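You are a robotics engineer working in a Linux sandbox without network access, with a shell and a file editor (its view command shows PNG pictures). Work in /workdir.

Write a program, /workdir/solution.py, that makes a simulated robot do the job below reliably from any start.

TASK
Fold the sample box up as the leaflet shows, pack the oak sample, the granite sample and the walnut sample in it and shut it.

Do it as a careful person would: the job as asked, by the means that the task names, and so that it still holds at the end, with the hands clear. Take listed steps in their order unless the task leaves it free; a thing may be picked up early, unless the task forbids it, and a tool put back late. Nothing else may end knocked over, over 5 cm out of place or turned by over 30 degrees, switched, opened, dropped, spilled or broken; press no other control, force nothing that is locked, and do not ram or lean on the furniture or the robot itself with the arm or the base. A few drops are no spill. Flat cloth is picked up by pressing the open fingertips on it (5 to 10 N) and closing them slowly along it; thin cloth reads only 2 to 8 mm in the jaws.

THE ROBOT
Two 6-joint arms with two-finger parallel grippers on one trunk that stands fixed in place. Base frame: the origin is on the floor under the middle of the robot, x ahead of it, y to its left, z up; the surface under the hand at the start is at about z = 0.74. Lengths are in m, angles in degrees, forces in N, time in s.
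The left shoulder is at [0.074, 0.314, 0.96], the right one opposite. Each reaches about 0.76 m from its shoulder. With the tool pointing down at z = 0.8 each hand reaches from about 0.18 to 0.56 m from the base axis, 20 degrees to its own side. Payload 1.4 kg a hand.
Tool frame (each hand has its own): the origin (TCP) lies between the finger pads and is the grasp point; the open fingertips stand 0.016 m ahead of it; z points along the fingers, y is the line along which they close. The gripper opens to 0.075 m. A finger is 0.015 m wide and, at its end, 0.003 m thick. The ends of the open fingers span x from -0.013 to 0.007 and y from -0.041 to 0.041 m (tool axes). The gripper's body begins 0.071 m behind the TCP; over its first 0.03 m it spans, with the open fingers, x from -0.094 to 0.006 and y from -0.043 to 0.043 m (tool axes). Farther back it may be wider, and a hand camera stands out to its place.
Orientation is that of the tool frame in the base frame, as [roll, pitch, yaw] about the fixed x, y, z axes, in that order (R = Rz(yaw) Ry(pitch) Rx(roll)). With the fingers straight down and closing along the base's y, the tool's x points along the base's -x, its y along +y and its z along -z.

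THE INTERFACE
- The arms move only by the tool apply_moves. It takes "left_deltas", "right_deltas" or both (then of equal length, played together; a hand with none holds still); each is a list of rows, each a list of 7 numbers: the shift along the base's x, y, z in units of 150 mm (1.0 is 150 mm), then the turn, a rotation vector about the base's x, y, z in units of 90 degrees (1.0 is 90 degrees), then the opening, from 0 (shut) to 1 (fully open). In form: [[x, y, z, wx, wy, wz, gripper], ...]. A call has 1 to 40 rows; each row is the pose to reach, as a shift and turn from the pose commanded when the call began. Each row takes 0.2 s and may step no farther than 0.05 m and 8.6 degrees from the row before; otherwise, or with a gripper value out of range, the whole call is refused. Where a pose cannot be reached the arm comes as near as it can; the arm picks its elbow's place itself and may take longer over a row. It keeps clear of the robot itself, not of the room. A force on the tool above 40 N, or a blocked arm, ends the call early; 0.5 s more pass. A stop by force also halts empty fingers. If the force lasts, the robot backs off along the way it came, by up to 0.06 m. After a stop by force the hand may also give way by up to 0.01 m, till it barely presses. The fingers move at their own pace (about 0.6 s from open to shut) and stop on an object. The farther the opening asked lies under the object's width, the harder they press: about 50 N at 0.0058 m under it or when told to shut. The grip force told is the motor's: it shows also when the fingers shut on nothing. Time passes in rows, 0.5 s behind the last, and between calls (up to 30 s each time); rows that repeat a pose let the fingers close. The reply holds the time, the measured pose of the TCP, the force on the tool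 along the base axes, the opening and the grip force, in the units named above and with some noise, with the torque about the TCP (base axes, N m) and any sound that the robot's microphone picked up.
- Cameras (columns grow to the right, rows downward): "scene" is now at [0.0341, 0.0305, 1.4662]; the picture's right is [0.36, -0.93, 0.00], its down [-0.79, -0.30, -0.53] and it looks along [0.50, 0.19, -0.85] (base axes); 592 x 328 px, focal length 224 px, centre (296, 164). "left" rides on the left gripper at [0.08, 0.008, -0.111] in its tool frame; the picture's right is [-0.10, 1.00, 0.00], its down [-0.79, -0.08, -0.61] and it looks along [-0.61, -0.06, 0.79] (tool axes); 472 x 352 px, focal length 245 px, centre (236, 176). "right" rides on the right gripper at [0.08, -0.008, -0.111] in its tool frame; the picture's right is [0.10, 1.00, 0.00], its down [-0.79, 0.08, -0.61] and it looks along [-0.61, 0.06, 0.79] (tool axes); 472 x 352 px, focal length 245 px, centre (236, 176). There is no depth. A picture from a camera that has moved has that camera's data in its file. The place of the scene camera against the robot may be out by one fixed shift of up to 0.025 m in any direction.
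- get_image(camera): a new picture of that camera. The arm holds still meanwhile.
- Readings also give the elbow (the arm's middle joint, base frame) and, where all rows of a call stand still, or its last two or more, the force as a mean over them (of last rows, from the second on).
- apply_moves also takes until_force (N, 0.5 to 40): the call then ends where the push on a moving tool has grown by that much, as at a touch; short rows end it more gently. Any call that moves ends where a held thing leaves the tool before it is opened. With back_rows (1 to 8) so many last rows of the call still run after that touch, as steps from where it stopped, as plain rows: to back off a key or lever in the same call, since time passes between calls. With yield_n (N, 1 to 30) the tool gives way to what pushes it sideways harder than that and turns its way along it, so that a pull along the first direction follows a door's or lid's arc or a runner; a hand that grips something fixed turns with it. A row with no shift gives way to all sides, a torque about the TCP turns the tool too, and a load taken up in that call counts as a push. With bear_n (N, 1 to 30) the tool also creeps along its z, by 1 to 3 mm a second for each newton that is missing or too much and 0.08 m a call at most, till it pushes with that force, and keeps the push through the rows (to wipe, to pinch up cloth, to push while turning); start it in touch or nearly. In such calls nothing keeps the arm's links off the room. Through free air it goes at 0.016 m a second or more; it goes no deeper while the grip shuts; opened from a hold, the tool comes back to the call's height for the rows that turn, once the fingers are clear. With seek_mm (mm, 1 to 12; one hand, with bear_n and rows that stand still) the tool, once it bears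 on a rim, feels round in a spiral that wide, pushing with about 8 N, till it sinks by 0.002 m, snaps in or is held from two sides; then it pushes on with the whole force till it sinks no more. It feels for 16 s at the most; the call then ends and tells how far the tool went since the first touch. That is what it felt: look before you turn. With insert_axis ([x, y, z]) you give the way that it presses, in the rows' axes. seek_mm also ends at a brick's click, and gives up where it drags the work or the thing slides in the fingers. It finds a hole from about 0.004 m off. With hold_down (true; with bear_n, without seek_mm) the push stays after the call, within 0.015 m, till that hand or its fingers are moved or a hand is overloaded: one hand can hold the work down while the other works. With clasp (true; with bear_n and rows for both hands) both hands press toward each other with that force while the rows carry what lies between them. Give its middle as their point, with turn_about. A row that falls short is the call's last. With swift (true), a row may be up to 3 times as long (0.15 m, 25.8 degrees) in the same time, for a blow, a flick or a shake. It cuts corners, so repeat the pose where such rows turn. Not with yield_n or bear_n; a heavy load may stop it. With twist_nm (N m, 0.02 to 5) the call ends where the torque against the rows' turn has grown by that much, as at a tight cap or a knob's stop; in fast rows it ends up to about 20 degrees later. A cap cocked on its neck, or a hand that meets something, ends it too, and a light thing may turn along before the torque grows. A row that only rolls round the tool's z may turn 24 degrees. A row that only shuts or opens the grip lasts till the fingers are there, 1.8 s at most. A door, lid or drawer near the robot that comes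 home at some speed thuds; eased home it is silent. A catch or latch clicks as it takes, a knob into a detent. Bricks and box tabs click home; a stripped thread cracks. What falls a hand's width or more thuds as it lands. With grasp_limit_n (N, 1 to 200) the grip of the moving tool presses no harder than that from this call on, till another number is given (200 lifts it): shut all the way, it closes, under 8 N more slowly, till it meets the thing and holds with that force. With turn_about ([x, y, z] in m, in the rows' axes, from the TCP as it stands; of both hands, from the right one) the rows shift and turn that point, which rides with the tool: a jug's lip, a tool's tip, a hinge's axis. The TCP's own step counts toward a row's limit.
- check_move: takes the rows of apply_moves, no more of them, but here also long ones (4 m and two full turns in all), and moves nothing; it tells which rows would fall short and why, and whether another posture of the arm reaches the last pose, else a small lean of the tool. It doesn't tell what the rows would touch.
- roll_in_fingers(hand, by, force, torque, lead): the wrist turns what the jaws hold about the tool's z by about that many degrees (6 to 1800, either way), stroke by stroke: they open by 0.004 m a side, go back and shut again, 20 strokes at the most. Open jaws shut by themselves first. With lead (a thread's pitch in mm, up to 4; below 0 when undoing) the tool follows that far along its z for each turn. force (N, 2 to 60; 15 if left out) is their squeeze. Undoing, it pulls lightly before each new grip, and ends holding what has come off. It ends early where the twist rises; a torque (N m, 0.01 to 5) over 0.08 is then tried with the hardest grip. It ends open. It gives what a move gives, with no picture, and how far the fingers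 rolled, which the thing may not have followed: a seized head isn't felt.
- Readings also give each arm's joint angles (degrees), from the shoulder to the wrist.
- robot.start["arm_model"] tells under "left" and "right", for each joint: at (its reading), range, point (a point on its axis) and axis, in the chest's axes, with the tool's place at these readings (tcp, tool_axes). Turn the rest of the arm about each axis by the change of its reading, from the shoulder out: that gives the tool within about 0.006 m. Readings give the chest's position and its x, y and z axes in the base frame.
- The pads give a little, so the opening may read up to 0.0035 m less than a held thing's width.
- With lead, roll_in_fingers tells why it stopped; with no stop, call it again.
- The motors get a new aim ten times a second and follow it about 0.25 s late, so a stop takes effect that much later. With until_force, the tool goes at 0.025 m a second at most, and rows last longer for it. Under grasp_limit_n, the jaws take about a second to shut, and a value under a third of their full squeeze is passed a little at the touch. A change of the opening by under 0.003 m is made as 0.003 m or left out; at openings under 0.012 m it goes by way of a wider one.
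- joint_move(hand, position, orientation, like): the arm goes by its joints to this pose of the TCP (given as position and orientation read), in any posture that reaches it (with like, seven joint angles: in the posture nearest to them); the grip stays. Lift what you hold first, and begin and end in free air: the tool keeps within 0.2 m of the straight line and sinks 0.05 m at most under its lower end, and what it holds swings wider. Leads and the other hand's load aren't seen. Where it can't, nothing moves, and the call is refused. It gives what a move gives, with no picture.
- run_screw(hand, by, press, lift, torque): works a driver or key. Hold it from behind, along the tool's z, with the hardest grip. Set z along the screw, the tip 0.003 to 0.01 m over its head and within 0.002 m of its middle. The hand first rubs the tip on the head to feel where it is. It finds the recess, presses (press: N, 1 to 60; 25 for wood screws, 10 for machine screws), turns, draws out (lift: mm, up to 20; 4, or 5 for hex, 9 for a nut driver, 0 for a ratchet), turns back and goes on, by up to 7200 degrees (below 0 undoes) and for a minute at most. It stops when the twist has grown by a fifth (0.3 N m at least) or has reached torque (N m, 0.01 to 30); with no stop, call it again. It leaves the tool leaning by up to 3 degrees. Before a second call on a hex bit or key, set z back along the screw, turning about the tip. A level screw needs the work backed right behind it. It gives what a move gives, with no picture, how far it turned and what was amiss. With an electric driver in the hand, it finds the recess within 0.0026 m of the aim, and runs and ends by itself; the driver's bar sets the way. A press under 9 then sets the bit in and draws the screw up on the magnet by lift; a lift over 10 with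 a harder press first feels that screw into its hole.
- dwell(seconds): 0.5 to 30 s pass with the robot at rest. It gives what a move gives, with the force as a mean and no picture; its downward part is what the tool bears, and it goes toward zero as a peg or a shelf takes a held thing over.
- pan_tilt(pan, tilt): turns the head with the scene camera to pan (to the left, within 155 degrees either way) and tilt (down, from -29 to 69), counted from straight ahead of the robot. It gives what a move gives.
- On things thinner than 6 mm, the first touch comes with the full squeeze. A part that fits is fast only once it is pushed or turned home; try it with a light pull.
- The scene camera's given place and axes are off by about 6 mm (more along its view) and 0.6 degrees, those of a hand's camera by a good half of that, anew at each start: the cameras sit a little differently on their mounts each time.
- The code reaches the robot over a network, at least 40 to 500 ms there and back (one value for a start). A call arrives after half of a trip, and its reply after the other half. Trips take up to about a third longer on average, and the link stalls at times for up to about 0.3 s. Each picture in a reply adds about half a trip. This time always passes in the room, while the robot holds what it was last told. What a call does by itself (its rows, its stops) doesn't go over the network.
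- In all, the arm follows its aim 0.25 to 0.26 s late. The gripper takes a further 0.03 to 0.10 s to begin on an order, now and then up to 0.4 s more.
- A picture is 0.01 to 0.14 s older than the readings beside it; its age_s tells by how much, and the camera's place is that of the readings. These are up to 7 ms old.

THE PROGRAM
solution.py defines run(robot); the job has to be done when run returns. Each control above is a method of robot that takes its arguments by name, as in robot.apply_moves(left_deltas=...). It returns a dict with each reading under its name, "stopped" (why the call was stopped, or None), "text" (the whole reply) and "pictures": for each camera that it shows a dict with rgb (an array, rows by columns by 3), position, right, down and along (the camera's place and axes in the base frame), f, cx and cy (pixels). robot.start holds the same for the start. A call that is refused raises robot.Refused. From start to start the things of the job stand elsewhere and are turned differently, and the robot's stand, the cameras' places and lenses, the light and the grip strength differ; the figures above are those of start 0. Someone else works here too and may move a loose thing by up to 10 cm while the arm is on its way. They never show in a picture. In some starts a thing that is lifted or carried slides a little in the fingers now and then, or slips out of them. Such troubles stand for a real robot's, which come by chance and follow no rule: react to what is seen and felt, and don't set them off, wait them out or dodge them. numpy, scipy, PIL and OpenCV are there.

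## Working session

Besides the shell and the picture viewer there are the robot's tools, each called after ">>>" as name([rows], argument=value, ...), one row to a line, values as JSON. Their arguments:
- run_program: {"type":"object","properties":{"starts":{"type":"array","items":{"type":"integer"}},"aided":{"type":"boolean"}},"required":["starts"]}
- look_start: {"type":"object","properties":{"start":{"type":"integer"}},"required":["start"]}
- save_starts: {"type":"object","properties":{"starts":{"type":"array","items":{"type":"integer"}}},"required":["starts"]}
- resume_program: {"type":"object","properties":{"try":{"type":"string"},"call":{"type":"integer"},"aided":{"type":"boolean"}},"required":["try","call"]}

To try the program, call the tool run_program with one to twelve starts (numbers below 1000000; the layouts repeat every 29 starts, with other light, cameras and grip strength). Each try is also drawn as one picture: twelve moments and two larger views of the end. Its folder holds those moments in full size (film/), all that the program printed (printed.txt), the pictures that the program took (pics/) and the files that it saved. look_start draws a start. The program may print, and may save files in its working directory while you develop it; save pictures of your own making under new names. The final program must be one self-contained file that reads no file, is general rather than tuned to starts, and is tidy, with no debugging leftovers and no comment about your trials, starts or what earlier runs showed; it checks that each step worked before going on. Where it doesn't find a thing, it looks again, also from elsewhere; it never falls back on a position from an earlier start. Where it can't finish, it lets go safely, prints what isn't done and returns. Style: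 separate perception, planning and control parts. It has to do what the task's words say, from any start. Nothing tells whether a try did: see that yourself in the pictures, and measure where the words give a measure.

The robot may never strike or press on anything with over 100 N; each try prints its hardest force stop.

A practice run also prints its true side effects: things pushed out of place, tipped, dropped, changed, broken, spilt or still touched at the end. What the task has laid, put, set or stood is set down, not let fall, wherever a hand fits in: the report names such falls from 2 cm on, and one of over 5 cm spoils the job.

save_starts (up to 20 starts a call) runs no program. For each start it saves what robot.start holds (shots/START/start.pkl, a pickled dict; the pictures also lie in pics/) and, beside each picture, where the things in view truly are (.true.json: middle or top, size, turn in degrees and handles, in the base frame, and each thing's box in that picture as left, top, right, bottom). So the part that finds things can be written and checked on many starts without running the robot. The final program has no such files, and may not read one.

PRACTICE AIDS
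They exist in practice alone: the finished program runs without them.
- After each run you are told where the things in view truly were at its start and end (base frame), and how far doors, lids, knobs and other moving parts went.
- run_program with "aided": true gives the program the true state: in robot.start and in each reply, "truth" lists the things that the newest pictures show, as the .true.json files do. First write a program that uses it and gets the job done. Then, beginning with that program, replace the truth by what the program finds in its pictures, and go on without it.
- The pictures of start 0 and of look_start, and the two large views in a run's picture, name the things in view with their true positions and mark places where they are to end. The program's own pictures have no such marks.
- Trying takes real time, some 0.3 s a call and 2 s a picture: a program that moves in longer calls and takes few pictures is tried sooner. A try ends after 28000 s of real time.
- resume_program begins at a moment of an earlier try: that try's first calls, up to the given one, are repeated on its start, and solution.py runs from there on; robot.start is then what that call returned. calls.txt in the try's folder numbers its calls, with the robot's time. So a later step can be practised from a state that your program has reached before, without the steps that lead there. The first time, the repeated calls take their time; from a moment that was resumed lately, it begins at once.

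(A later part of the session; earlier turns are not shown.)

```bash
cd /workdir; cat prog/p1_geo.py prog/p4_plan.py
```

```text
"""Fold the sample box as its leaflet shows, pack the three samples in it and shut it.

Poses are 4 x 4 matrices in metres. Numbers written out are in millimetres, degrees and newtons.
The file has five parts: models, perception, planning, control and the job.
"""
import copy
import itertools
from collections import namedtuple

import cv2
import numpy as np
from scipy.ndimage import map_coordinates
from scipy.optimize import least_squares
from scipy.spatial.transform import Rotation

X, Y, Z = np.eye(3)
TABLE = 0.74


class Trouble(Exception):
    """A step cannot be done."""


# ---------------------------------------------------------------------------------------------
# Models: poses, the box, the samples, the hand and the arm
# ---------------------------------------------------------------------------------------------

def unit(v):
    return np.asarray(v, float) / np.linalg.norm(v)


def sin(deg):
    return np.sin(np.radians(deg))


def cos(deg):
    return np.cos(np.radians(deg))


def wrap(deg):
    return (deg + 180) % 360 - 180


def heading(v):
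    return np.degrees(np.arctan2(v[1], v[0]))


def spin(vector):
    return cv2.Rodrigues(np.asarray(vector, float))[0]


def unspin(R):
    return Rotation.from_matrix(R[:3, :3]).as_rotvec()


def pose(p=(0, 0, 0), R=np.eye(3)):
    T = np.eye(4)
    T[:3, :3], T[:3, 3] = R, p
    return T


def from_axes(p, axes):
    return pose(p, Rotation.from_matrix(np.array(axes).T).as_matrix())


def shift(x=0, y=0, z=0):
    return pose(np.array([x, y, z]) / 1000)


def turn(axis, deg, about=(0, 0, 0)):
    R, centre = spin(unit(axis) * np.radians(deg)), np.array(about) / 1000
    return pose(centre - R @ centre, R)


def nudge(x):
    """A small change of pose: three shifts and three turns."""
    return pose(np.asarray(x[:3]) / 1000, spin(np.radians(x[3:])))


def offset(T):
    return np.r_[T[:3, 3] * 1000, np.degrees(unspin(T))]


def inverse(T):
    return pose(-T[:3, :3].T @ T[:3, 3], T[:3, :3].T)


def apply(T, points):
    return np.asarray(points) @ T[:3, :3].T + T[:3, 3]


def blend(A, B, s):
    R = spin(s * unspin(B[:3, :3] @ A[:3, :3].T)) @ A[:3, :3]
    return pose(A[:3, 3] + s * (B[:3, 3] - A[:3, 3]), R)


def apart(A, B):
    """Distance and angle between two poses."""
    angle = np.degrees(np.linalg.norm(unspin(A[:3, :3] @ B[:3, :3].T)))
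    return 1000 * np.linalg.norm(A[:3, 3] - B[:3, 3]), angle


def up(T, height):
    return shift(z=height) @ T


def on_table(x, y, yaw=0, z=TABLE):
    return pose([x, y, z]) @ turn(Z, yaw)


# The box frame lies on the table under the middle of the floor: x from the front wall to the
# back wall, y toward side +1. Outlines are those of the flat blank. The floor and the back wall
# both turn about the crease between them, so that either of the two may lie on the table.
Panel = namedtuple('Panel', 'parent about axis outline')
Box = namedtuple('Box', 'pose angles')
CARD = 3
WALL = 49
BACK_CREASE = (76.5, 0, 1.5)


def make_panels():
    def mirrored(*half):
        return list(half) + [(x, -y) for x, y in half[::-1]]

    panels = {
        'floor': Panel(None, BACK_CREASE, Y, mirrored((-76.5, 101.5), (76.5, 101.5))),
        'front': Panel('floor', (-76.5, 0, 1.5), Y, mirrored((-125.6, 101), (-76.5, 101))),
        'top': Panel('front', (-125.6, 0, 1.5), Y, mirrored((-132.4, 98.5), (-125.6, 98.5))),
        'inner': Panel('top', (-132.4, 0, 1.5), Y, mirrored((-180.3, 96), (-132.4, 98.5))),
        'back': Panel(None, BACK_CREASE, -Y, mirrored((76.5, 100.5), (125.4, 100.5))),
        'lid': Panel('back', (125.4, 0, 1.5), -Y, mirrored((125.4, 97), (269.5, 97))),
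        'tuck': Panel('lid', (269.5, 0, 1.5), -Y, mirrored((269.5, 91), (310, 79.5)))}
    for s in (1, -1):
        def sided(*points):
            return [(x, s * y) for x, y in points][::s]

        panels['side', s] = Panel('floor', (0, s * 101.5, 1.5), s * X, sided(
            (-73.2, 150.5), (73.2, 150.5), (73.2, 101.5), (-73.2, 101.5)))
        panels['front ear', s] = Panel(('side', s), (-73.2, 0, 1.5), Y, sided(
            (-133, 103), (-133, 139.5), (-114, 148.7), (-73.2, 148.7), (-73.2, 103)))
        panels['back ear', s] = Panel(('side', s), (73.2, 0, 1.5), -Y, sided(
            (73.2, 148), (111, 148), (130, 138.5), (130, 103), (73.2, 103)))
        panels['wing', s] = Panel('lid', (0, s * 97, 1.5), s * X, sided(
            (131, 97), (137, 111), (149, 123), (173, 137.3), (246, 137.3), (263, 97)))
    return panels


def lineage(name):
    return [] if name is None else [name] + lineage(PANELS[name].parent)


PANELS = make_panels()
NAMES = list(PANELS)
MOVES_WITH = np.array([[hinge in lineage(name) for hinge in NAMES] for name in NAMES])
OUTLINES = [np.c_[p.outline, [CARD / 2] * len(p.outline)] / 1000 for p in PANELS.values()]


def bent(box, angles):
    return Box(box.pose, {**box.angles, **angles})


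def frames(box):
    """For each panel, the pose that takes its points from the flat blank to where they are."""
    out = {None: box.pose}
    for name, p in PANELS.items():
        out[name] = out[p.parent] @ turn(p.axis, box.angles.get(name, 0), p.about)
    return np.array([out[name] for name in NAMES])


def frame(box, name):
    return frames(box)[NAMES.index(name)]


def corners(box):
    return [apply(T, outline) for T, outline in zip(frames(box), OUTLINES)]


# A sample's frame lies under its middle, with x along its length and toward its label.
Sample = namedtuple('Sample', 'pose score')
SAMPLES = ('oak', 'granite', 'walnut')
SAMPLE_SIZE = (75, 50, 19)
BOARD = 9

DOWN = pose(R=np.diag([-1., 1, -1]))
TIP = 16
OPEN = 75
FINGER_ENDS = np.array([[5.4, 39.2, TIP], [5.4, -39.2, TIP]]) / 1000
# Outer corners of the camera and of the gripper's body, in the tool frame.
BULK = np.array([(x, s * y, z) for s in (1, -1) for x, y, z in
                 ((97, 29, -98), (111, 29, -116), (12, 55, -71), (-94, 55, -71))]) / 1000


def hand_hulls(T, width):
    """Convex pieces that cover the fingers and the gripper's body."""
    slices = [(TIP, -5, 3), (0, -20, 6), (-52, -66, 22), (-72, -84, 22)]
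    parts = [[(x, s * (width / 2 + y), z) for z, back, thick in piece for x in (7, back)
              for y in (0, thick)] for s in (1, -1) for piece in (slices[:2], slices[1:])]
    parts.append(list(itertools.product((-94, 12), (-62, 62), (-69, -100))))
    return [apply(T, np.array(part) / 1000) for part in parts]


def link_hulls(T, joints):
    """Convex pieces that cover the links and the hand's camera."""
    cube = np.array(list(itertools.product((-0.04, 0.04), repeat=3)))
    ends = [*joints[1:5], apply(T, [-0.044, 0, -0.1]), apply(T, [0.07, 0, -0.13])]
    return [np.r_[a + cube, b + cube] for a, b in zip(ends, ends[1:])]


JOINTS = [0, 1, 3, 4, 5, 6]


class Chain:
    """Kinematics of one arm, in the base frame; joint angles are in radians."""

    def __init__(self, model, chest):
        self.at = np.radians(model['at'])[JOINTS]
        self.range = np.radians(model['range'])[JOINTS]
        self.point = apply(chest, np.array(model['point'])[JOINTS])
        self.axis = np.array([chest[:3, :3] @ unit(a) for a in np.array(model['axis'])[JOINTS]])
        self.tool = chest @ from_axes(model['tcp'], model['tool_axes'])

    def corrected(self, x):
        """The same arm with offsets x[:6] in its joints and x[6:12] in its stand."""
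        stand = pose(self.point[0]) @ nudge(x[6:12]) @ pose(-self.point[0])
        chain = copy.copy(self)
        chain.at = self.at - np.radians(x[:6])
        chain.point = apply(stand, self.point)
        chain.axis = self.axis @ stand[:3, :3].T
        chain.tool = stand @ self.tool
        return chain

    def forward(self, q):
        """The tool's pose, its Jacobian and the places of the joints."""
        R, t, points, axes = np.eye(3), np.zeros(3), np.empty((6, 3)), np.empty((6, 3))
        for i in range(6):
            points[i], axes[i] = R @ self.point[i] + t, R @ self.axis[i]
            Ri = spin(self.axis[i] * (q[i] - self.at[i]))
            t, R = t + R @ (self.point[i] - Ri @ self.point[i]), R @ Ri
        T = pose(t, R) @ self.tool
        return T, np.r_[np.cross(axes, T[:3, 3] - points).T, axes.T], points

    def solve(self, T, q, room=0.0):
        """Joint angles near q for the pose T, so far from their stops, and whether they reach it."""
        weight, limits = np.array([1, 1, 1, 0.2, 0.2, 0.2]), self.range + [room, -room]
        for _ in range(40):
            q = np.clip(q, *limits.T)
            now, J, _ = self.forward(q)
            miss = weight * np.r_[T[:3, 3] - now[:3, 3], unspin(T[:3, :3] @ now[:3, :3].T)]
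            if np.linalg.norm(miss) < 1e-4:
                break
            J = weight[:, None] * J
            step = np.linalg.solve(J.T @ J + 1e-4 * np.eye(6), J.T @ miss)
            q = q + step * 0.35 / max(np.abs(step).max(), 0.35)
        return np.clip(q, *limits.T), np.linalg.norm(miss) < 0.002

    def search(self, T, q, room=0.0):
        """As solve, but also from other postures."""
        facing = heading(T[:3, 3] - 0.2 * T[:3, 2] - self.point[0])
        postures = ([20, 80, 70, 90, 0], [50, 60, 10, 90, 0], [20, 100, 40, 50, -60],
                    [20, 100, 40, 130, 60])
        for seed in [q] + [np.radians([facing, *rest]) for rest in postures]:
            q, reached = self.solve(T, seed, room)
            if reached:
                break
        return q, reached

    def bearing(self, T):
        return heading(T[:3, 3] - self.point[0])

    def inward(self, T):
        """The level direction from a pose to the shoulder."""
        return unit((self.point[0] - T[:3, 3]) * [1, 1, 0])

    def spans(self, T):
        """A quick test of whether the wrist is near enough to the shoulder."""
        wrist = apply(T, [-0.044, 0, -0.24]) - self.point[0]
        return np.hypot(np.hypot(*wrist[:2]) - 0.02, wrist[2] - 0.041) < 0.506

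    def follows(self, poses, q, room=0.05):
        """Whether the arm can go through these poses without changing its posture."""
        if not all(self.spans(T) for T in poses):
            return False
        q, reached = self.search(poses[0], q, room)
        for T in poses[1:]:
            if reached:
                q, reached = self.solve(T, q, room)
        return reached


# ---------------------------------------------------------------------------------------------
# Planning: each planner yields plans, best first. A plan is a list of strokes that begins and
# ends in free air. An aim tells the tool's pose, its opening and the load that it is to exert.
# ---------------------------------------------------------------------------------------------

NOTHING = np.zeros(3)
HARDEST = 200
HOLD = -15 * Z
Aim = namedtuple('Aim', 'T width force torque', defaults=(NOTHING, NOTHING))
Stroke = namedtuple('Stroke', 'aims step hold squeeze', defaults=(25, 1, HARDEST))
ramp = np.interp


def attitude(yaw=0, lean=0, pitch=0):
    """The hand pointing down: lean rolls it about its x, pitch points it away from its camera."""
    return turn(Z, yaw) @ turn(X, lean) @ turn(Y, -pitch) @ DOWN


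def pointing(point, bearing, lean):
    """The hand at a point, leaning so that it points along a bearing, its camera to the side."""
    return pose(point) @ turn(Z, bearing) @ turn(Y, -lean) @ attitude(90)


def tilted(chain, T, deg, about=None):
    """A pose tilted about a point so that the hand comes nearer to the shoulder."""
    about = T[:3, 3] if about is None else about
    return turn(np.cross(Z, chain.inward(T)), deg, 1000 * about) @ T


def tips(T, width=0, force=NOTHING, torque=NOTHING, finger=0):
    """The aim that puts the middle of the fingertips at T, or the inner face of one finger."""
    tool = T @ shift(0, -finger * width / 2, -TIP)
    return Aim(tool, width, force, torque + np.cross(T[:3, 3] - tool[:3, 3], force))


def lifted(aim, height):
    return Aim(up(aim.T, height), aim.width)


def loaded(aim, share):
    return aim._replace(force=share * aim.force, torque=share * aim.torque)


def moved(plan, T):
    return [stroke._replace(aims=[aim._replace(T=T @ aim.T) for aim in stroke.aims]) for stroke in plan]


def within_reach(chain, q, plan):
    """The harder a plan presses, the farther it has to keep the joints from their stops."""
    aims = [aim for stroke in plan for aim in stroke.aims]
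    room = np.radians(3 + 0.2 * max(np.linalg.norm(aim.force) for aim in aims))
    return chain.follows([aim.T for aim in aims], q, room)


def tip_height(aim):
    return 1000 * (apply(aim.T, [0, 0, TIP / 1000])[2] - TABLE)


def aloft(chain, q, aim, height):
    """An aim above the given one with the fingertips at least so high over the table."""
    T = up(aim.T, max(0, height - tip_height(aim)))
    for pull, tilt in ((0, 0), (20, 0), (40, 0), (60, 10), (90, 15), (120, 25), (160, 30)):
        over = tilted(chain, pose(pull / 1000 * chain.inward(T)) @ T, tilt)
        if chain.follows([over], q):
            return Aim(over, aim.width)
    return Aim(aim.T, aim.width)


# --- looking ---

PARK = {'left': pose([0.26, 0.3, 1.0]) @ attitude(),
        'right': pose([0.27, -0.46, 1.0]) @ attitude(-37)}
CAMERA = np.array([0.08, 0, -0.111])
HEAD_VIEWS = [(-25, 55), (-10, 60), (-40, 50), (-25, 66), (0, 50)]
# Tool poses for calibration, from the point looked at: x, y, z, yaw, lean and pitch.
CALIBRATION_VIEWS = {
    'right': [(-60, 0, 260, 0, 0, -8), (-60, 0, 130, 0, 0, 0), (-30, -130, 100, 0, 55, 25),
              (-60, -50, 100, -40, -10, 10), (0, 40, 140, -85, 0, 0), (0, 60, 250, -80, 0, -5),
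              (-20, 110, 110, 0, -50, 30), (60, -30, 130, 30, 10, 30), (20, 0, 150, 10, 25, 5),
              (0, -60, 140, 85, 0, 0), (-20, -70, 250, 75, 0, -5)],
    'left': [(-60, 180, 220, -60, 0, 10), (-40, 130, 140, -60, 0, 25), (-60, 100, 110, -90, 0, 30),
             (-60, 100, 100, -140, 35, 0), (0, 140, 130, -100, 20, 35), (40, 130, 110, -50, 0, 45),
             (-100, 80, 120, -20, -30, 15), (-100, 60, 100, 0, -35, 10), (20, 130, 110, 30, -45, 0)]}


def calibration_views(chain, point, view):
    T = pose(point) @ shift(*view[:3]) @ attitude(*view[3:])
    for pull in (0, 0.03, 0.06, 0.09):
        yield [Stroke([Aim(pose(pull * chain.inward(T)) @ T, OPEN)])]


def survey_views(chain, point, bearing, height=370):
    """Views of a point from high up, looking along a bearing or against it, the jaws shut."""
    for tilt, aside in itertools.product((0, 8, 16, 24, 32), (0, 20, -20)):
        own = chain.bearing(pose(point))
        for yaw in sorted((bearing + aside, bearing + aside + 180), key=lambda a: abs(wrap(a - own))):
            camera = pose(point) @ turn(Z, yaw) @ shift(-0.4 * height, 0, height) @ attitude(pitch=-8)
            yield [Stroke([Aim(tilted(chain, camera @ pose(-CAMERA), tilt, point), 0)])]


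# --- folding a flap that hangs on a panel on the table ---

class Pinch:
    """Folds a flap by closing the jaws across its crease.

    One finger is the anchor: it presses the panel on the table. The other catches the flap's edge
< truncated lines 396-417 >
...e, depth = self.edge(min(angle, 125)), max(self.edge(self.start)[1], 0)
        return heading(edge) - np.degrees(np.arcsin(depth / np.linalg.norm(edge))) - self.dip

    def lean(self, angle):
        bearing = min(heading(self.edge(max(angle, 120), 8)), self.MOST_LEAN)
        least = ramp(angle, [0, 30, max(70, self.start), 120], [-10, 0, 0, bearing])
        return np.clip(self.sticking_lean(angle), least, bearing)

    def barred(self, angle):
        """Whether the edge would jam on the driving finger, or the flap would lift the anchor."""
        lean = self.lean(angle)
        jams = self.sticking_lean(angle) > self.MOST_LEAN + 2 and angle - lean < 45
        return jams or self.flat and angle >= 50 or angle > 132 and self.anchor < 0.9 * self.width

    def gap(self, angle):
        lean = self.lean(angle)
        points = self.edge(angle, np.linspace(0, self.width, 200)).T - [0, 2.5 * sin(lean)]
        between = points @ [-sin(lean), cos(lean)] >= 0
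        between[0] = True
        return (points @ [cos(lean), sin(lean)])[between].max()

    def plans(self, box, middle, flip):
        """middle is the place along the crease; flip tells on which side the camera is."""
        panel = PANELS[self.name]
        for side, pitch, along in itertools.product((flip, -flip), (0, 10, 20, 30), (0, -20, -40)):
            at = np.array(panel.about) * [1, 1, 0] + (middle + along) * np.abs(panel.axis)
            crease = box.pose @ pose(at / 1000, np.c_[panel.axis, self.outward, Z])
            yield self.plan(crease, side, pitch)

    def plan(self, crease, flip, pitch):
        def jaws(lean, width, press=0, push=0, torque=0, height=0):
            T = (crease @ shift(0, -self.anchor - 2.5, 3 + height) @ turn(X, lean)
                 @ attitude(90 - 90 * flip, 0, pitch) @ shift(-7 * np.sign(pitch), 2.5 * flip))
            return tips(T, width, -press * Z - push * crease[:3, 1], torque * crease[:3, 0], -flip)

        def at(angle, lead, share=1, torque=0):
            lean, gap = self.lean(angle), self.gap(angle)
            press, push = ramp(lean, [20, 32], [26, 23]), ramp(lean, [20, 32], [5, 3])
            aim = jaws(lean, gap - min(lead, 2.5) * (angle > 100), share * press, share * push, torque)
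            return aim._replace(width=np.clip(gap - lead, 0, OPEN))

        first, last, torque = self.lean(self.start), self.lean(self.top / 2), -0.3 * self.flat
        angles = np.linspace(self.start, self.top, min(int((self.top - self.start) / 4.5) + 2, 22))[1:]
        early = [a for a in angles if a - self.lean(a) < 62]
        late = angles[len(early):]
        fold = [at(a, 12, torque=ramp(a, [0, 15, 70], [0, 0.2, 0])) for a in early]
        fold += [at(a, ramp(a, [late[0], late[0] + 25], [12, 2.5]),
                    torque=-0.3 * max(sin(a - 90 - self.lean(a)), 0)) for a in late]
        back = [at(a, 0, share) for a, share in
                zip(np.linspace(self.top, self.top / 2, 8)[1:], np.linspace(0.9, 0.4, 7))]
        landing = [jaws(first, OPEN, press) for press in (0, 2, 4, 5, 6, 9, 14, 20)]
        pressing = jaws(first, OPEN, 26, torque=torque)
        catch = [pressing._replace(width=70), pressing._replace(width=65),
                 at(self.start, 12, torque=torque)]
        return [Stroke([jaws(first, OPEN, height=55), jaws(first, OPEN, height=8), *landing,
                        pressing], 12),
                Stroke(catch, hold=4, squeeze=18 if self.flat else 12),
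                Stroke([*fold, *fold[-1:] * 3, *back, jaws(last, OPEN, 8), jaws(last, OPEN),
                        jaws(last, OPEN, height=55)], squeeze=20)]


# --- holding and moving the box ---

def place_for_sides(bench):
    """Both side walls lie clear of the robot's body and of the other things."""
    y = min(bench.right + 0.14, bench.shirt - 0.34)
    return on_table(ramp(y, [-0.47, -0.42], [0.375, 0.395]), y, 48)


def place_for_walls(bench):
    """The lid points to the left hand, and the inner wall overhangs the table's right edge."""
    y = min(bench.right + 0.145, bench.shirt - 0.33)
    x, yaw = (ramp(y, [-0.47, -0.42, -0.37], at) for at in ([0.36, 0.38, 0.39], [75, 83, 89]))
    return on_table(max(x, bench.front + 0.11), y, yaw)


def place_for_packing(bench):
    """Both hands reach the tray."""
    return on_table(max(0.35, bench.front + 0.07), min(bench.shirt - 0.12, -0.16), 90)


def hold_plans(chain, box):
    """Presses the lid on the table with the shut fingers."""
    for lean, u in itertools.product((30, 40, 50), (225, 245, 265)):
        point = apply(box.pose, [u / 1000, 0, 0.004])
        T = pointing(point, chain.bearing(pose(point)), lean)
        yield [Stroke([tips(up(T, 70)), tips(up(T, 8)), tips(T), tips(T, force=HOLD)], 15)]


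def take_strokes(grip, width=30):
    return [Stroke([tips(up(grip @ shift(z=-50), 20), width), tips(grip @ shift(z=-50), width),
                    tips(grip, width)]),
            Stroke([tips(grip, w) for w in (width / 2, 0)], hold=4)]


def leave_strokes(grip, width=30):
    return [Stroke([tips(grip, w) for w in np.linspace(0, width, 5)[1:]], hold=2),
            Stroke([tips(grip @ shift(z=-60), width)])]


def slide_plans(box, goal):
    """Takes the box by its far side wall and slides it to a pose.

    It is turned a little short of its goal, so that the lid sweeps clear of the other things.
    """
    yaw, outward = heading(box.pose[:, 0]), 35 * cos(box.angles['side', -1])
    for short, pitch in itertools.product((0.03, 0), (0, -15, 15, -30)):
        grip = shift(30, -101.5 - outward, 22) @ attitude(pitch=pitch)
        x, y = goal[:2, 3] - [0, short]
        way = [on_table(x, y, yaw), on_table(x, y, heading(goal[:, 0])), goal]
        yield [*take_strokes(box.pose @ grip, 50),
               Stroke([tips(up(T @ grip, 1)) for T in way], 12, 2), *leave_strokes(goal @ grip, 50)]


def tray_grip(box, tipped):
    """The grip on the far side wall when the tray is tipped so far about its back crease."""
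    return box.pose @ turn(Y, tipped, BACK_CREASE) @ shift(-10, -101.5, 16) @ attitude(pitch=35)


def twisted(box, deg, about):
    return Box(box.pose @ turn(Z, deg, about), box.angles)


def back_wall_plans(box, top):
    """Creases the back wall by tipping the tray up over the lid, and lets it come back."""
    def tipping(angle, share=1):
        now = twisted(start, (before + after) * angle / 90, BACK_CREASE)
        return tips(tray_grip(now, angle), 0, -3 * share * Z,
                    0.3 * share * min(angle / 20, 1) * now.pose[:3, 1])

    rest = 0.44 * top
    twists = itertools.product((0, 5, 10, 15, 20), (0, 10, 20, 30, 40))
    for before, after in sorted(twists, key=lambda t: 2 * t[0] + t[1]):
        start = twisted(box, -before, (-10, -101.5, 0))
        back = [tipping(a, (a - rest) / (top - rest)) for a in np.linspace(top, rest, 13)]
        yield [*take_strokes(tray_grip(start, box.angles.get('floor', 0)), 40),
               Stroke([tipping(a) for a in np.arange(box.angles.get('floor', 0), top, 4)] + back[:1],
                      hold=12),
               Stroke(back, hold=2), *leave_strokes(back[-1].T @ shift(z=TIP))]


def carry_plans(box, goal):
    """Takes the tray by its far side wall, levels it and sets it down at a pose."""
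    tipped, there = box.angles.get('floor', 0), Box(goal, {})
    for twist in (0, 5, 10, 15, 20):
        start = twisted(box, -twist, (-10, -101.5, 0))
        lower = [tips(tray_grip(start, a)) for a in np.linspace(tipped, min(tipped, 10), 6)]
        over = tips(up(tray_grip(there, min(tipped, 6)), 10))
        yield [*take_strokes(tray_grip(start, tipped), 40), Stroke(lower),
               Stroke([lifted(lower[-1], 6), over, tips(tray_grip(there, 0), force=-2 * Z)], 15, 2),
               *leave_strokes(tray_grip(there, 0))]


# --- the ears and the front wall ---

def ear_plans(chain, box, name, top):
    """One finger sweeps the ear inward and pinches it against its side wall.

    At first the finger slides toward the crease, so that its push does not turn the box.
    """
    end, s = 1 if name[0] == 'back ear' else -1, name[1]
    start, wall = box.angles.get(name, 0), frame(box, ('side', s))
    crease = wall @ from_axes(np.array([end * 73.2, s * 127, 1.5]) / 1000,
                              [-end * X, np.cross(-s * Y, -end * X), -s * Y])
    finger = np.sign(crease[:3, 1] @ wall[:3, 2])

    def at(angle, tilt, clear=7, share=1):
        radius = ramp(angle, [0, 70, 110], [52, 38, 42])
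        along = -radius * cos(angle) - 1.5 * sin(angle)
        inward = radius * sin(angle) - 1.5 * cos(angle) - ramp(angle, [60, 95], [6, 0])
        across = cos(angle) * ramp(clear, [0, 3], [angle < 90, 1])
        drag = ramp(angle - start, [0, 20, 70, 100], [0, 1.2, 1, 0])
        force = share * 0.026 * max(angle - start + 10, 0) * (
            sin(angle) * crease[:3, 0] + across * wall[:3, 2])
        force += share * drag * (cos(angle) * crease[:3, 0] - sin(angle) * wall[:3, 2])
        T = tilted(chain, crease @ shift(along - ramp(angle, [0, 70], [0, 7]), finger * inward), tilt)
        return tips(T, max(inward + 1.5 + clear, 4), force, finger=finger)

    for tilt in (0, 4, -4, 8, -8, 12, -12, 16, 20):
        first, last = at(start - 14, tilt, share=0), at(80, tilt, 8, 0)
        back = zip(np.linspace(top - 10, 95, 6), np.linspace(0.8, 0, 6))
        yield [Stroke([lifted(first, 50), first]),
               Stroke([at(a, tilt, ramp(a, [110, 140], [7, 0])) for a in np.linspace(start, top, 22)],
                      hold=4),
               Stroke([*(at(a, tilt, -1.5, share) for a, share in back), last, lifted(last, 50)])]


def front_grip(box, u, z, lean=0, pitch=22):
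    """The jaws across the front wall, with the camera toward the robot."""
    return box.pose @ shift(u, 0, z) @ attitude(-90, lean, ramp(lean, [-30, 0, 20], [2, 8, pitch]))


def front_point(angles, name, radius, depth=0):
    """The place (u, z) on a panel of the front so far from its crease and under its outer face."""
    face = frame(Box(np.eye(4), dict(zip(('front', 'top', 'inner'), angles))), name)
    return 1000 * apply(face, np.array([PANELS[name].about[0] - radius, 0, depth]) / 1000)[::2]


def front_force(box, angle, normal, along=0):
    """A force on a panel of the front that stands at an angle: on its face, and toward its root."""
    return box.pose[:3, :3] @ turn(Y, angle)[:3, :3] @ [along, 0, normal]


def front_plans(box, plan):
    for pitch, aside in ((22, 12), (28, 12), (28, 20), (34, 20), (34, 28)):
        yield plan(Box(box.pose @ shift(y=aside), box.angles), pitch)


def raise_plan(box, pitch):
    """One finger lifts the front wall by the inner wall's edge. The other then backs the wall
    just under its top, while the hand leans inward to crease it there."""
    moment, start = 0.28, box.angles.get('front', 0)

    def on_edge(front, normal, along, out=0, depth=20, steep=-2):
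        angles = front, *np.minimum(0.3 * (front - start), 9) * np.ones(2)
        T = front_grip(box, *front_point(angles, 'inner', 48 + out),
                       min(22, 90 - sum(angles) - steep), pitch)
        return tips(T @ shift(z=depth), ramp(front, [6, 40], [OPEN, 30]),
                    front_force(box, sum(angles), normal, along), finger=-1)

    def backed(front, top, foot, head, steep=3, play=0):
        """foot and head are the shares of the full moment in the wall's two creases."""
        angles = front, top, 11 * head
        lean = 90 - sum(angles) - steep
        anchor = front_point(angles, 'front', WALL - 9, CARD + play / 2)
        width = (anchor - front_point(angles, 'inner', 48)) @ [cos(lean), sin(lean)]
        force = front_force(box, front, (foot - head) * moment / 0.049)
        return tips(front_grip(box, *anchor, lean), width + play / 2, force,
                    (foot + 4 * head) / 5 * moment * box.pose[:3, 1], 1)

    first, free = on_edge(start, 0, 0, 15), backed(44, 42, 0, 0, 6, 24)
    lift = [on_edge(a, ramp(a - start, [0, 25, 65], [0, 1.5, 3]),
                    ramp(a, [0, 25, 45, 65], [5.5, 5, 2, 0])) for a in np.linspace(start, 60, 18)]
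    deeper = [on_edge(60, 2.5, 0, steep=8), on_edge(60, 2.5, 2, depth=62, steep=8)]
    bend = [backed(*state) for state in
            ((70, 10, 1, 0.6, 7, 8), (88, 13, 1.1, 1, 5, 2), (88, 26, 1, 1), (82, 38, 0.8, 1),
             (68, 54, 0.5, 1), (54, 70, 0.2, 1), (40, 86, 0, 1, 2))]
    return [Stroke([lifted(first, 70), first, on_edge(start, 0, 0), lift[0]], 15, 2),
            Stroke(lift + deeper, 8), Stroke(bend, 10, 4),
            Stroke([backed(42, 62, 0, 0.4), backed(44, 42, 0, 0, 6, 6), free], 10),
            Stroke([lifted(free, 80)])]


def roll_plan(box, pitch):
    """One finger pushes the creased inner wall over into the tray, and the jaws close the fold.

    The front wall has to stand upright against the ears, no more and no less, by the time the
    inner wall comes down on them. The outer finger keeps it there.
    """
    def on_face(front, top, inner, radius, push, press, lean, gap=0, out=0):
        angles = front, max(top, box.angles['top']), max(inner, box.angles['inner'])
        u, z = front_point(angles, 'inner', radius, -out)
        T = front_grip(box, u, z, lean, pitch) @ shift(-7, -ramp(lean, [0, 20], [0, 3]))
        width = min((u + 78.5 + gap) / cos(lean) - ramp(lean, [0, 20], [0, 3]), 60)
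        return tips(T, width, front_force(box, 90, push, press), finger=1)

    first, high = on_face(42, 42, 0, 29, 0, 0, 22, 150, 25), front_grip(box, -73.1, 16)
    over = [on_face(*state) for state in (
        (42, 42, 0, 29, 0, 0, 22, 150), (58, 46, 2, 29, 2.2, 0.2, 20, 100),
        (74, 53, 4, 29, 3.2, 1, 20, 60), (88, 61, 6, 30, 3.7, 2.1, 20, 24),
        (90, 68, 8, 32, 2.8, 3.7, 18, 12), (90, 78, 10, 33, 1.6, 6, 14, 3))]
    down = [on_face(*state) for state in (
        (90, 88, 13, 34, 0.7, 8, 10), (90, 96, 22, 35, 0.5, 9, 6), (90, 96, 40, 36, 1, 8, 3),
        (90, 94, 58, 36, 1.5, 5, 0))]
    return [Stroke([lifted(first, 50), first]), Stroke(over[:4], 8), Stroke(over[4:], 6),
            Stroke(down[:2], 6), Stroke(down[2:], 6),
            Stroke([tips(high, 12, -3 * Z), tips(high, 0, -3 * Z)], 4, 4), *seat_strokes(box)]


def seat_strokes(box):
    """With the rolled wall in the jaws, lets them slide down it, so that the tabs find their slots."""
    high, low = front_grip(box, -73.1, 16), front_grip(box, -73.1, 5)
    return [Stroke([tips(high, 0, -14 * Z)] * 4 + [tips(low, 0, -14 * Z)] * 3 + [tips(low)], 4, 1, 14),
            *leave_strokes(low, 70)]


def seat_plans(box):
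    yield take_strokes(front_grip(box, -73.1, 16), 50) + seat_strokes(box)


def click_plans(box, aside):
    """Presses on the top of the rolled wall, so that its tabs go home."""
    T = box.pose @ shift(-72, aside, 54) @ attitude(-30)
    yield [Stroke([tips(up(T, 40)), tips(T)], 12),
           *(Stroke([tips(T, force=-press * Z)], hold=3) for press in (8, 16, 28)),
           Stroke([tips(T), tips(up(T, 40))])]
```

```bash
cd /workdir; cat prog/p5_ctl.py
```

```text
# ---------------------------------------------------------------------------------------------
# Control
# ---------------------------------------------------------------------------------------------

STIFFNESS = np.array([80, 80, 80, 11, 11, 10])
FRICTION_LAG = np.radians([0.3, 0.7, 0.5, 0.4, 0.55, 0.45])
MOST_GIVE = 90
Row = namedtuple('Row', 'command aim q way')


class Halted(Trouble):
    """A move has ended early."""


class Arm:
    """Turns aims into commands that allow for the arm's offsets, softness and friction."""

    def __init__(self, name, start):
        self.name = name
        chest = from_axes(start['chest position'], start['chest axes'])
        self.nominal = self.chain = Chain(start['arm_model'][name], chest)
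        self.mount, self.bias, self.squeeze, self.adrift = None, np.zeros(6), HARDEST, False
        self.read(start)
        self.last = Row(self.told, Aim(self.T, self.width), self.q, np.zeros(6))

    def read(self, reply):
        def reading(name):
            return np.array(reply[f'{self.name}_{name}'])

        R = Rotation.from_euler('xyz', reading('orientation'), degrees=True).as_matrix()
        self.told = pose(reading('position'), R)
        self.load = np.r_[reading('ft_force'), reading('wrist_torque')]
        self.width = 1000 * float(reading('gripper_width'))
        self.q = self.nominal.solve(self.told, np.radians(reading('joint angles'))[JOINTS])[0]
        self.T, self.J, self.joints = self.chain.forward(self.q)

    def correct(self, offsets):
        self.chain, self.mount = self.nominal.corrected(offsets), nudge(offsets[12:])
        self.T, self.J, self.joints = self.chain.forward(self.q)
        aim = self.last.aim._replace(T=self.chain.forward(self.last.q)[0])
        self.last = self.last._replace(aim=aim)

    def lose_track(self, stopped):
        """Starts anew from the readings, after a move that has not gone as commanded."""
        sprung = self.nominal.forward(self.q - self.J.T @ self.load / STIFFNESS)[0]
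        self.last = Row(self.told if stopped else sprung, Aim(self.T, self.last.aim.width), self.q,
                        self.last.way)
        self.adrift = True

    def regain_track(self):
        """At rest in free air, tells the true command from how far the tool is off its aim."""
        wanted, command = self.nominal.forward(self.last.q)[0], self.last.command
        R = self.told[:3, :3] @ wanted[:3, :3].T @ command[:3, :3]
        command = pose(command[:3, 3] + self.told[:3, 3] - wanted[:3, 3], R)
        self.last, self.adrift = self.last._replace(command=command), False

    def bend(self, aim, q):
        """How far the joints give under an aim's load."""
        return self.chain.forward(q)[1].T @ np.r_[aim.force, aim.torque] / STIFFNESS

    def bearable(self, aims):
        """Eases the loads of a stroke that would end with its command far beyond the tool."""
        q = self.chain.solve(aims[-1].T, self.last.q)[0]
        give = apart(self.chain.forward(q + self.bend(aims[-1], q))[0], aims[-1].T)[0]
        return [loaded(aim, MOST_GIVE / max(give, MOST_GIVE)) for aim in aims]

    def rows_to(self, before, aim, q):
        way = np.clip(before.way + 3 * (q - before.q) / FRICTION_LAG, -1, 1)
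        joints = q + self.bias + way * FRICTION_LAG + self.bend(aim, q)
        command = self.nominal.forward(np.clip(joints, *(self.chain.range + [0.005, -0.005]).T))[0]
        count = int(np.ceil(max(1, *np.divide(apart(command, before.command), (48, 8.4)))))
        return [Row(blend(before.command, command, (k + 1) / count), aim, q, way) for k in range(count)]

    def straight_rows(self, aims, step, after=None):
        rows = [after or self.last]
        for aim in aims:
            start = rows[-1].aim
            sizes = (*apart(aim.T, start.T), np.linalg.norm(aim.force - start.force))
            count = int(np.ceil(max(1, *np.divide(sizes, (step, min(7, 0.4 * step + 2), 6))) - 1e-6))
            for s in np.arange(1, count + 1) / count:
                between = Aim(blend(start.T, aim.T, s),
                              *(a + s * (b - a) for a, b in zip(start[1:], aim[1:])))
                q, reached = self.chain.solve(between.T, rows[-1].q)
                if not reached:
                    raise Halted(f'the {self.name} hand cannot follow its path')
                rows += self.rows_to(rows[-1], between, q)
        return rows[1:]

    def swing_rows(self, aim, after):
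        goal, reached = self.chain.search(aim.T, after.q)
        if not reached:
            raise Halted(f'the {self.name} hand cannot get there')
        count = int(max(1, np.abs(goal - after.q).max() / 0.1, apart(aim.T, after.aim.T)[0] / 40))
        rows = [after]
        for s in np.arange(1, count + 1) / count:
            q, width = after.q + s * (goal - after.q), ramp(s, [0.2, 0.8], [after.aim.width, aim.width])
            rows += self.rows_to(rows[-1], Aim(self.chain.forward(q)[0], width), q)
        return rows[1:]

    def route_rows(self, aim, height):
        """The way to an aim on which the fingertips pass everything so high over the table."""
        self.bias = np.zeros(6)
        rows = self.straight_rows([aloft(self.chain, self.last.q, self.last.aim, height)], 40)
        rows += self.swing_rows(aloft(self.chain, rows[-1].q, aim, height), rows[-1])
        return rows + self.straight_rows([aim], 15, rows[-1])

    def trim(self):
        """At rest in free air, learns how far the arm is still off its aim."""
        self.bias = self.bias + self.last.q - self.q

    def deltas(self, rows):
        sent, turned, out = self.last.command, np.zeros(3), []
        for row in rows:
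            short = unspin(row.command[:3, :3] @ sent[:3, :3].T)
            long = short - 2 * np.pi * unit(short + 1e-9)
            turned = min((short, long), key=lambda way: np.linalg.norm(way - turned))
            out.append(np.r_[(row.command - sent)[:3, 3] / 0.15, turned / (np.pi / 2),
                             np.clip(row.aim.width / OPEN, 0, 1)].tolist())
        return out


class Rig:
    """The robot's two arms, its cameras and its microphone."""

    def __init__(self, robot):
        self.robot = robot
        self.arms = self.left, self.right = Arm('left', robot.start), Arm('right', robot.start)
        self.greys, self.head_error, self.sounds = {}, None, ''

    def call(self, control, **arguments):
        try:
            reply = getattr(self.robot, control)(**arguments)
        except self.robot.Refused as refusal:
            raise Halted(str(refusal)) from None
        if 'left_position' in reply:
            for arm in self.arms:
                arm.read(reply)
        self.sounds += ''.join(line for line in reply['text'].splitlines() if 'heard' in line)
        return reply

    def picture(self, arm=None):
        """A picture from the camera on an arm, or from the one on the head."""
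        camera = arm.name if arm else 'scene'
        picture = Picture(self.call('get_image', camera=camera)['pictures'][camera],
                          self.greys.get(camera))
        self.greys[camera] = picture.grey
        if arm:
            picture.q, picture.mount = arm.q, inverse(arm.told) @ picture.T
            picture.T = arm.T @ picture.mount @ (np.eye(4) if arm.mount is None else arm.mount)
        elif self.head_error is None:
            picture.spread = np.array([15] * 3 + [0.5] * 3)
        else:
            picture.correct(self.head_error)
        for other in self.arms:
            hulls = hand_hulls(other.T, other.width)
            for hull in hulls + ([] if other is arm else link_hulls(other.T, other.joints)):
                picture.cover(picture.free, hull, 0, 8 if other.mount is None else 3)
        return picture

    def play(self, rows, hold=1, squeeze=HARDEST):
        """Plays rows for one arm or both, and holds the last one."""
        count = max(map(len, rows.values())) + hold
        rows = {arm: own + own[-1:] * (count - len(own)) for arm, own in rows.items()}
        for first in range(0, count, 40):
            part = {arm: own[first:first + 40] for arm, own in rows.items()}
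            arguments = {f'{arm.name}_deltas': arm.deltas(own) for arm, own in part.items()}
            if any(arm.squeeze != squeeze for arm in part):
                arguments['grasp_limit_n'] = squeeze
            reply = self.call('apply_moves', **arguments)
            for arm, own in part.items():
                arm.last, arm.squeeze = own[-1], squeeze
            short = [arm for arm in part if f'{arm.name} hand out of reach' in reply['text']]
            for arm in self.arms if reply['stopped'] else short:
                arm.lose_track(reply['stopped'])
            if reply['stopped'] or short:
                raise Halted(reply['stopped'] or 'a hand has fallen short')

    def move(self, paths, step=25, hold=1, squeeze=HARDEST):
        rows = {arm: arm.straight_rows(arm.bearable(aims), step) for arm, aims in paths.items()}
        self.play(rows, hold, squeeze)

    def clear(self, arm, plan, height):
        """Whether the robot finds that a plan's commands keep clear of its body and its other arm."""
        rows = arm.route_rows(plan[0].aims[0], height)
        start = len(rows) - 1
        for stroke in plan:
            rows += arm.straight_rows([loaded(aim, 1.25) for aim in stroke.aims], 40, rows[-1])
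        some = [*np.linspace(0, start, 10), *np.linspace(start, len(rows) - 1, 30)]
        deltas = arm.deltas([rows[i] for i in sorted(set(map(round, some)))])
        return 'fall short' not in self.call('check_move', **{f'{arm.name}_deltas': deltas})['text']

    def choose(self, arm, plans, height=0):
        """The first plan that the arm can get to and carry out."""
        for plan in plans:
            if within_reach(arm.chain, arm.last.q, plan) and self.clear(arm, plan, height):
                return plan
        raise Trouble(f'the {arm.name} hand cannot get there')

    def perform(self, arm, plan):
        for stroke in plan:
            if stroke.aims:
                self.move({arm: stroke.aims}, *stroke[1:])

    def travel(self, arm, aim, height=0):
        self.play({arm: arm.route_rows(aim, height)}, 1 + 2 * arm.adrift)
        if arm.adrift:
            arm.regain_track()
            self.move({arm: [aim]})

    def park(self, arm, height):
        if apart(arm.last.aim.T, PARK[arm.name])[0] > 20:
            self.travel(arm, Aim(PARK[arm.name], arm.last.aim.width), height)

    def back_off(self, arm):
        """Opens the jaws a little and draws the hand out upward."""
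        T, width = arm.last.aim.T, min(arm.width + 20, OPEN)
        self.move({arm: [Aim(T, width)]}, hold=3)
        ways = (Aim(tilted(arm.chain, up(T, 55), deg), width) for deg in (0, 8, -8, 16, 24))
        self.perform(arm, self.choose(arm, ([Stroke([way], 12)] for way in ways)))
```

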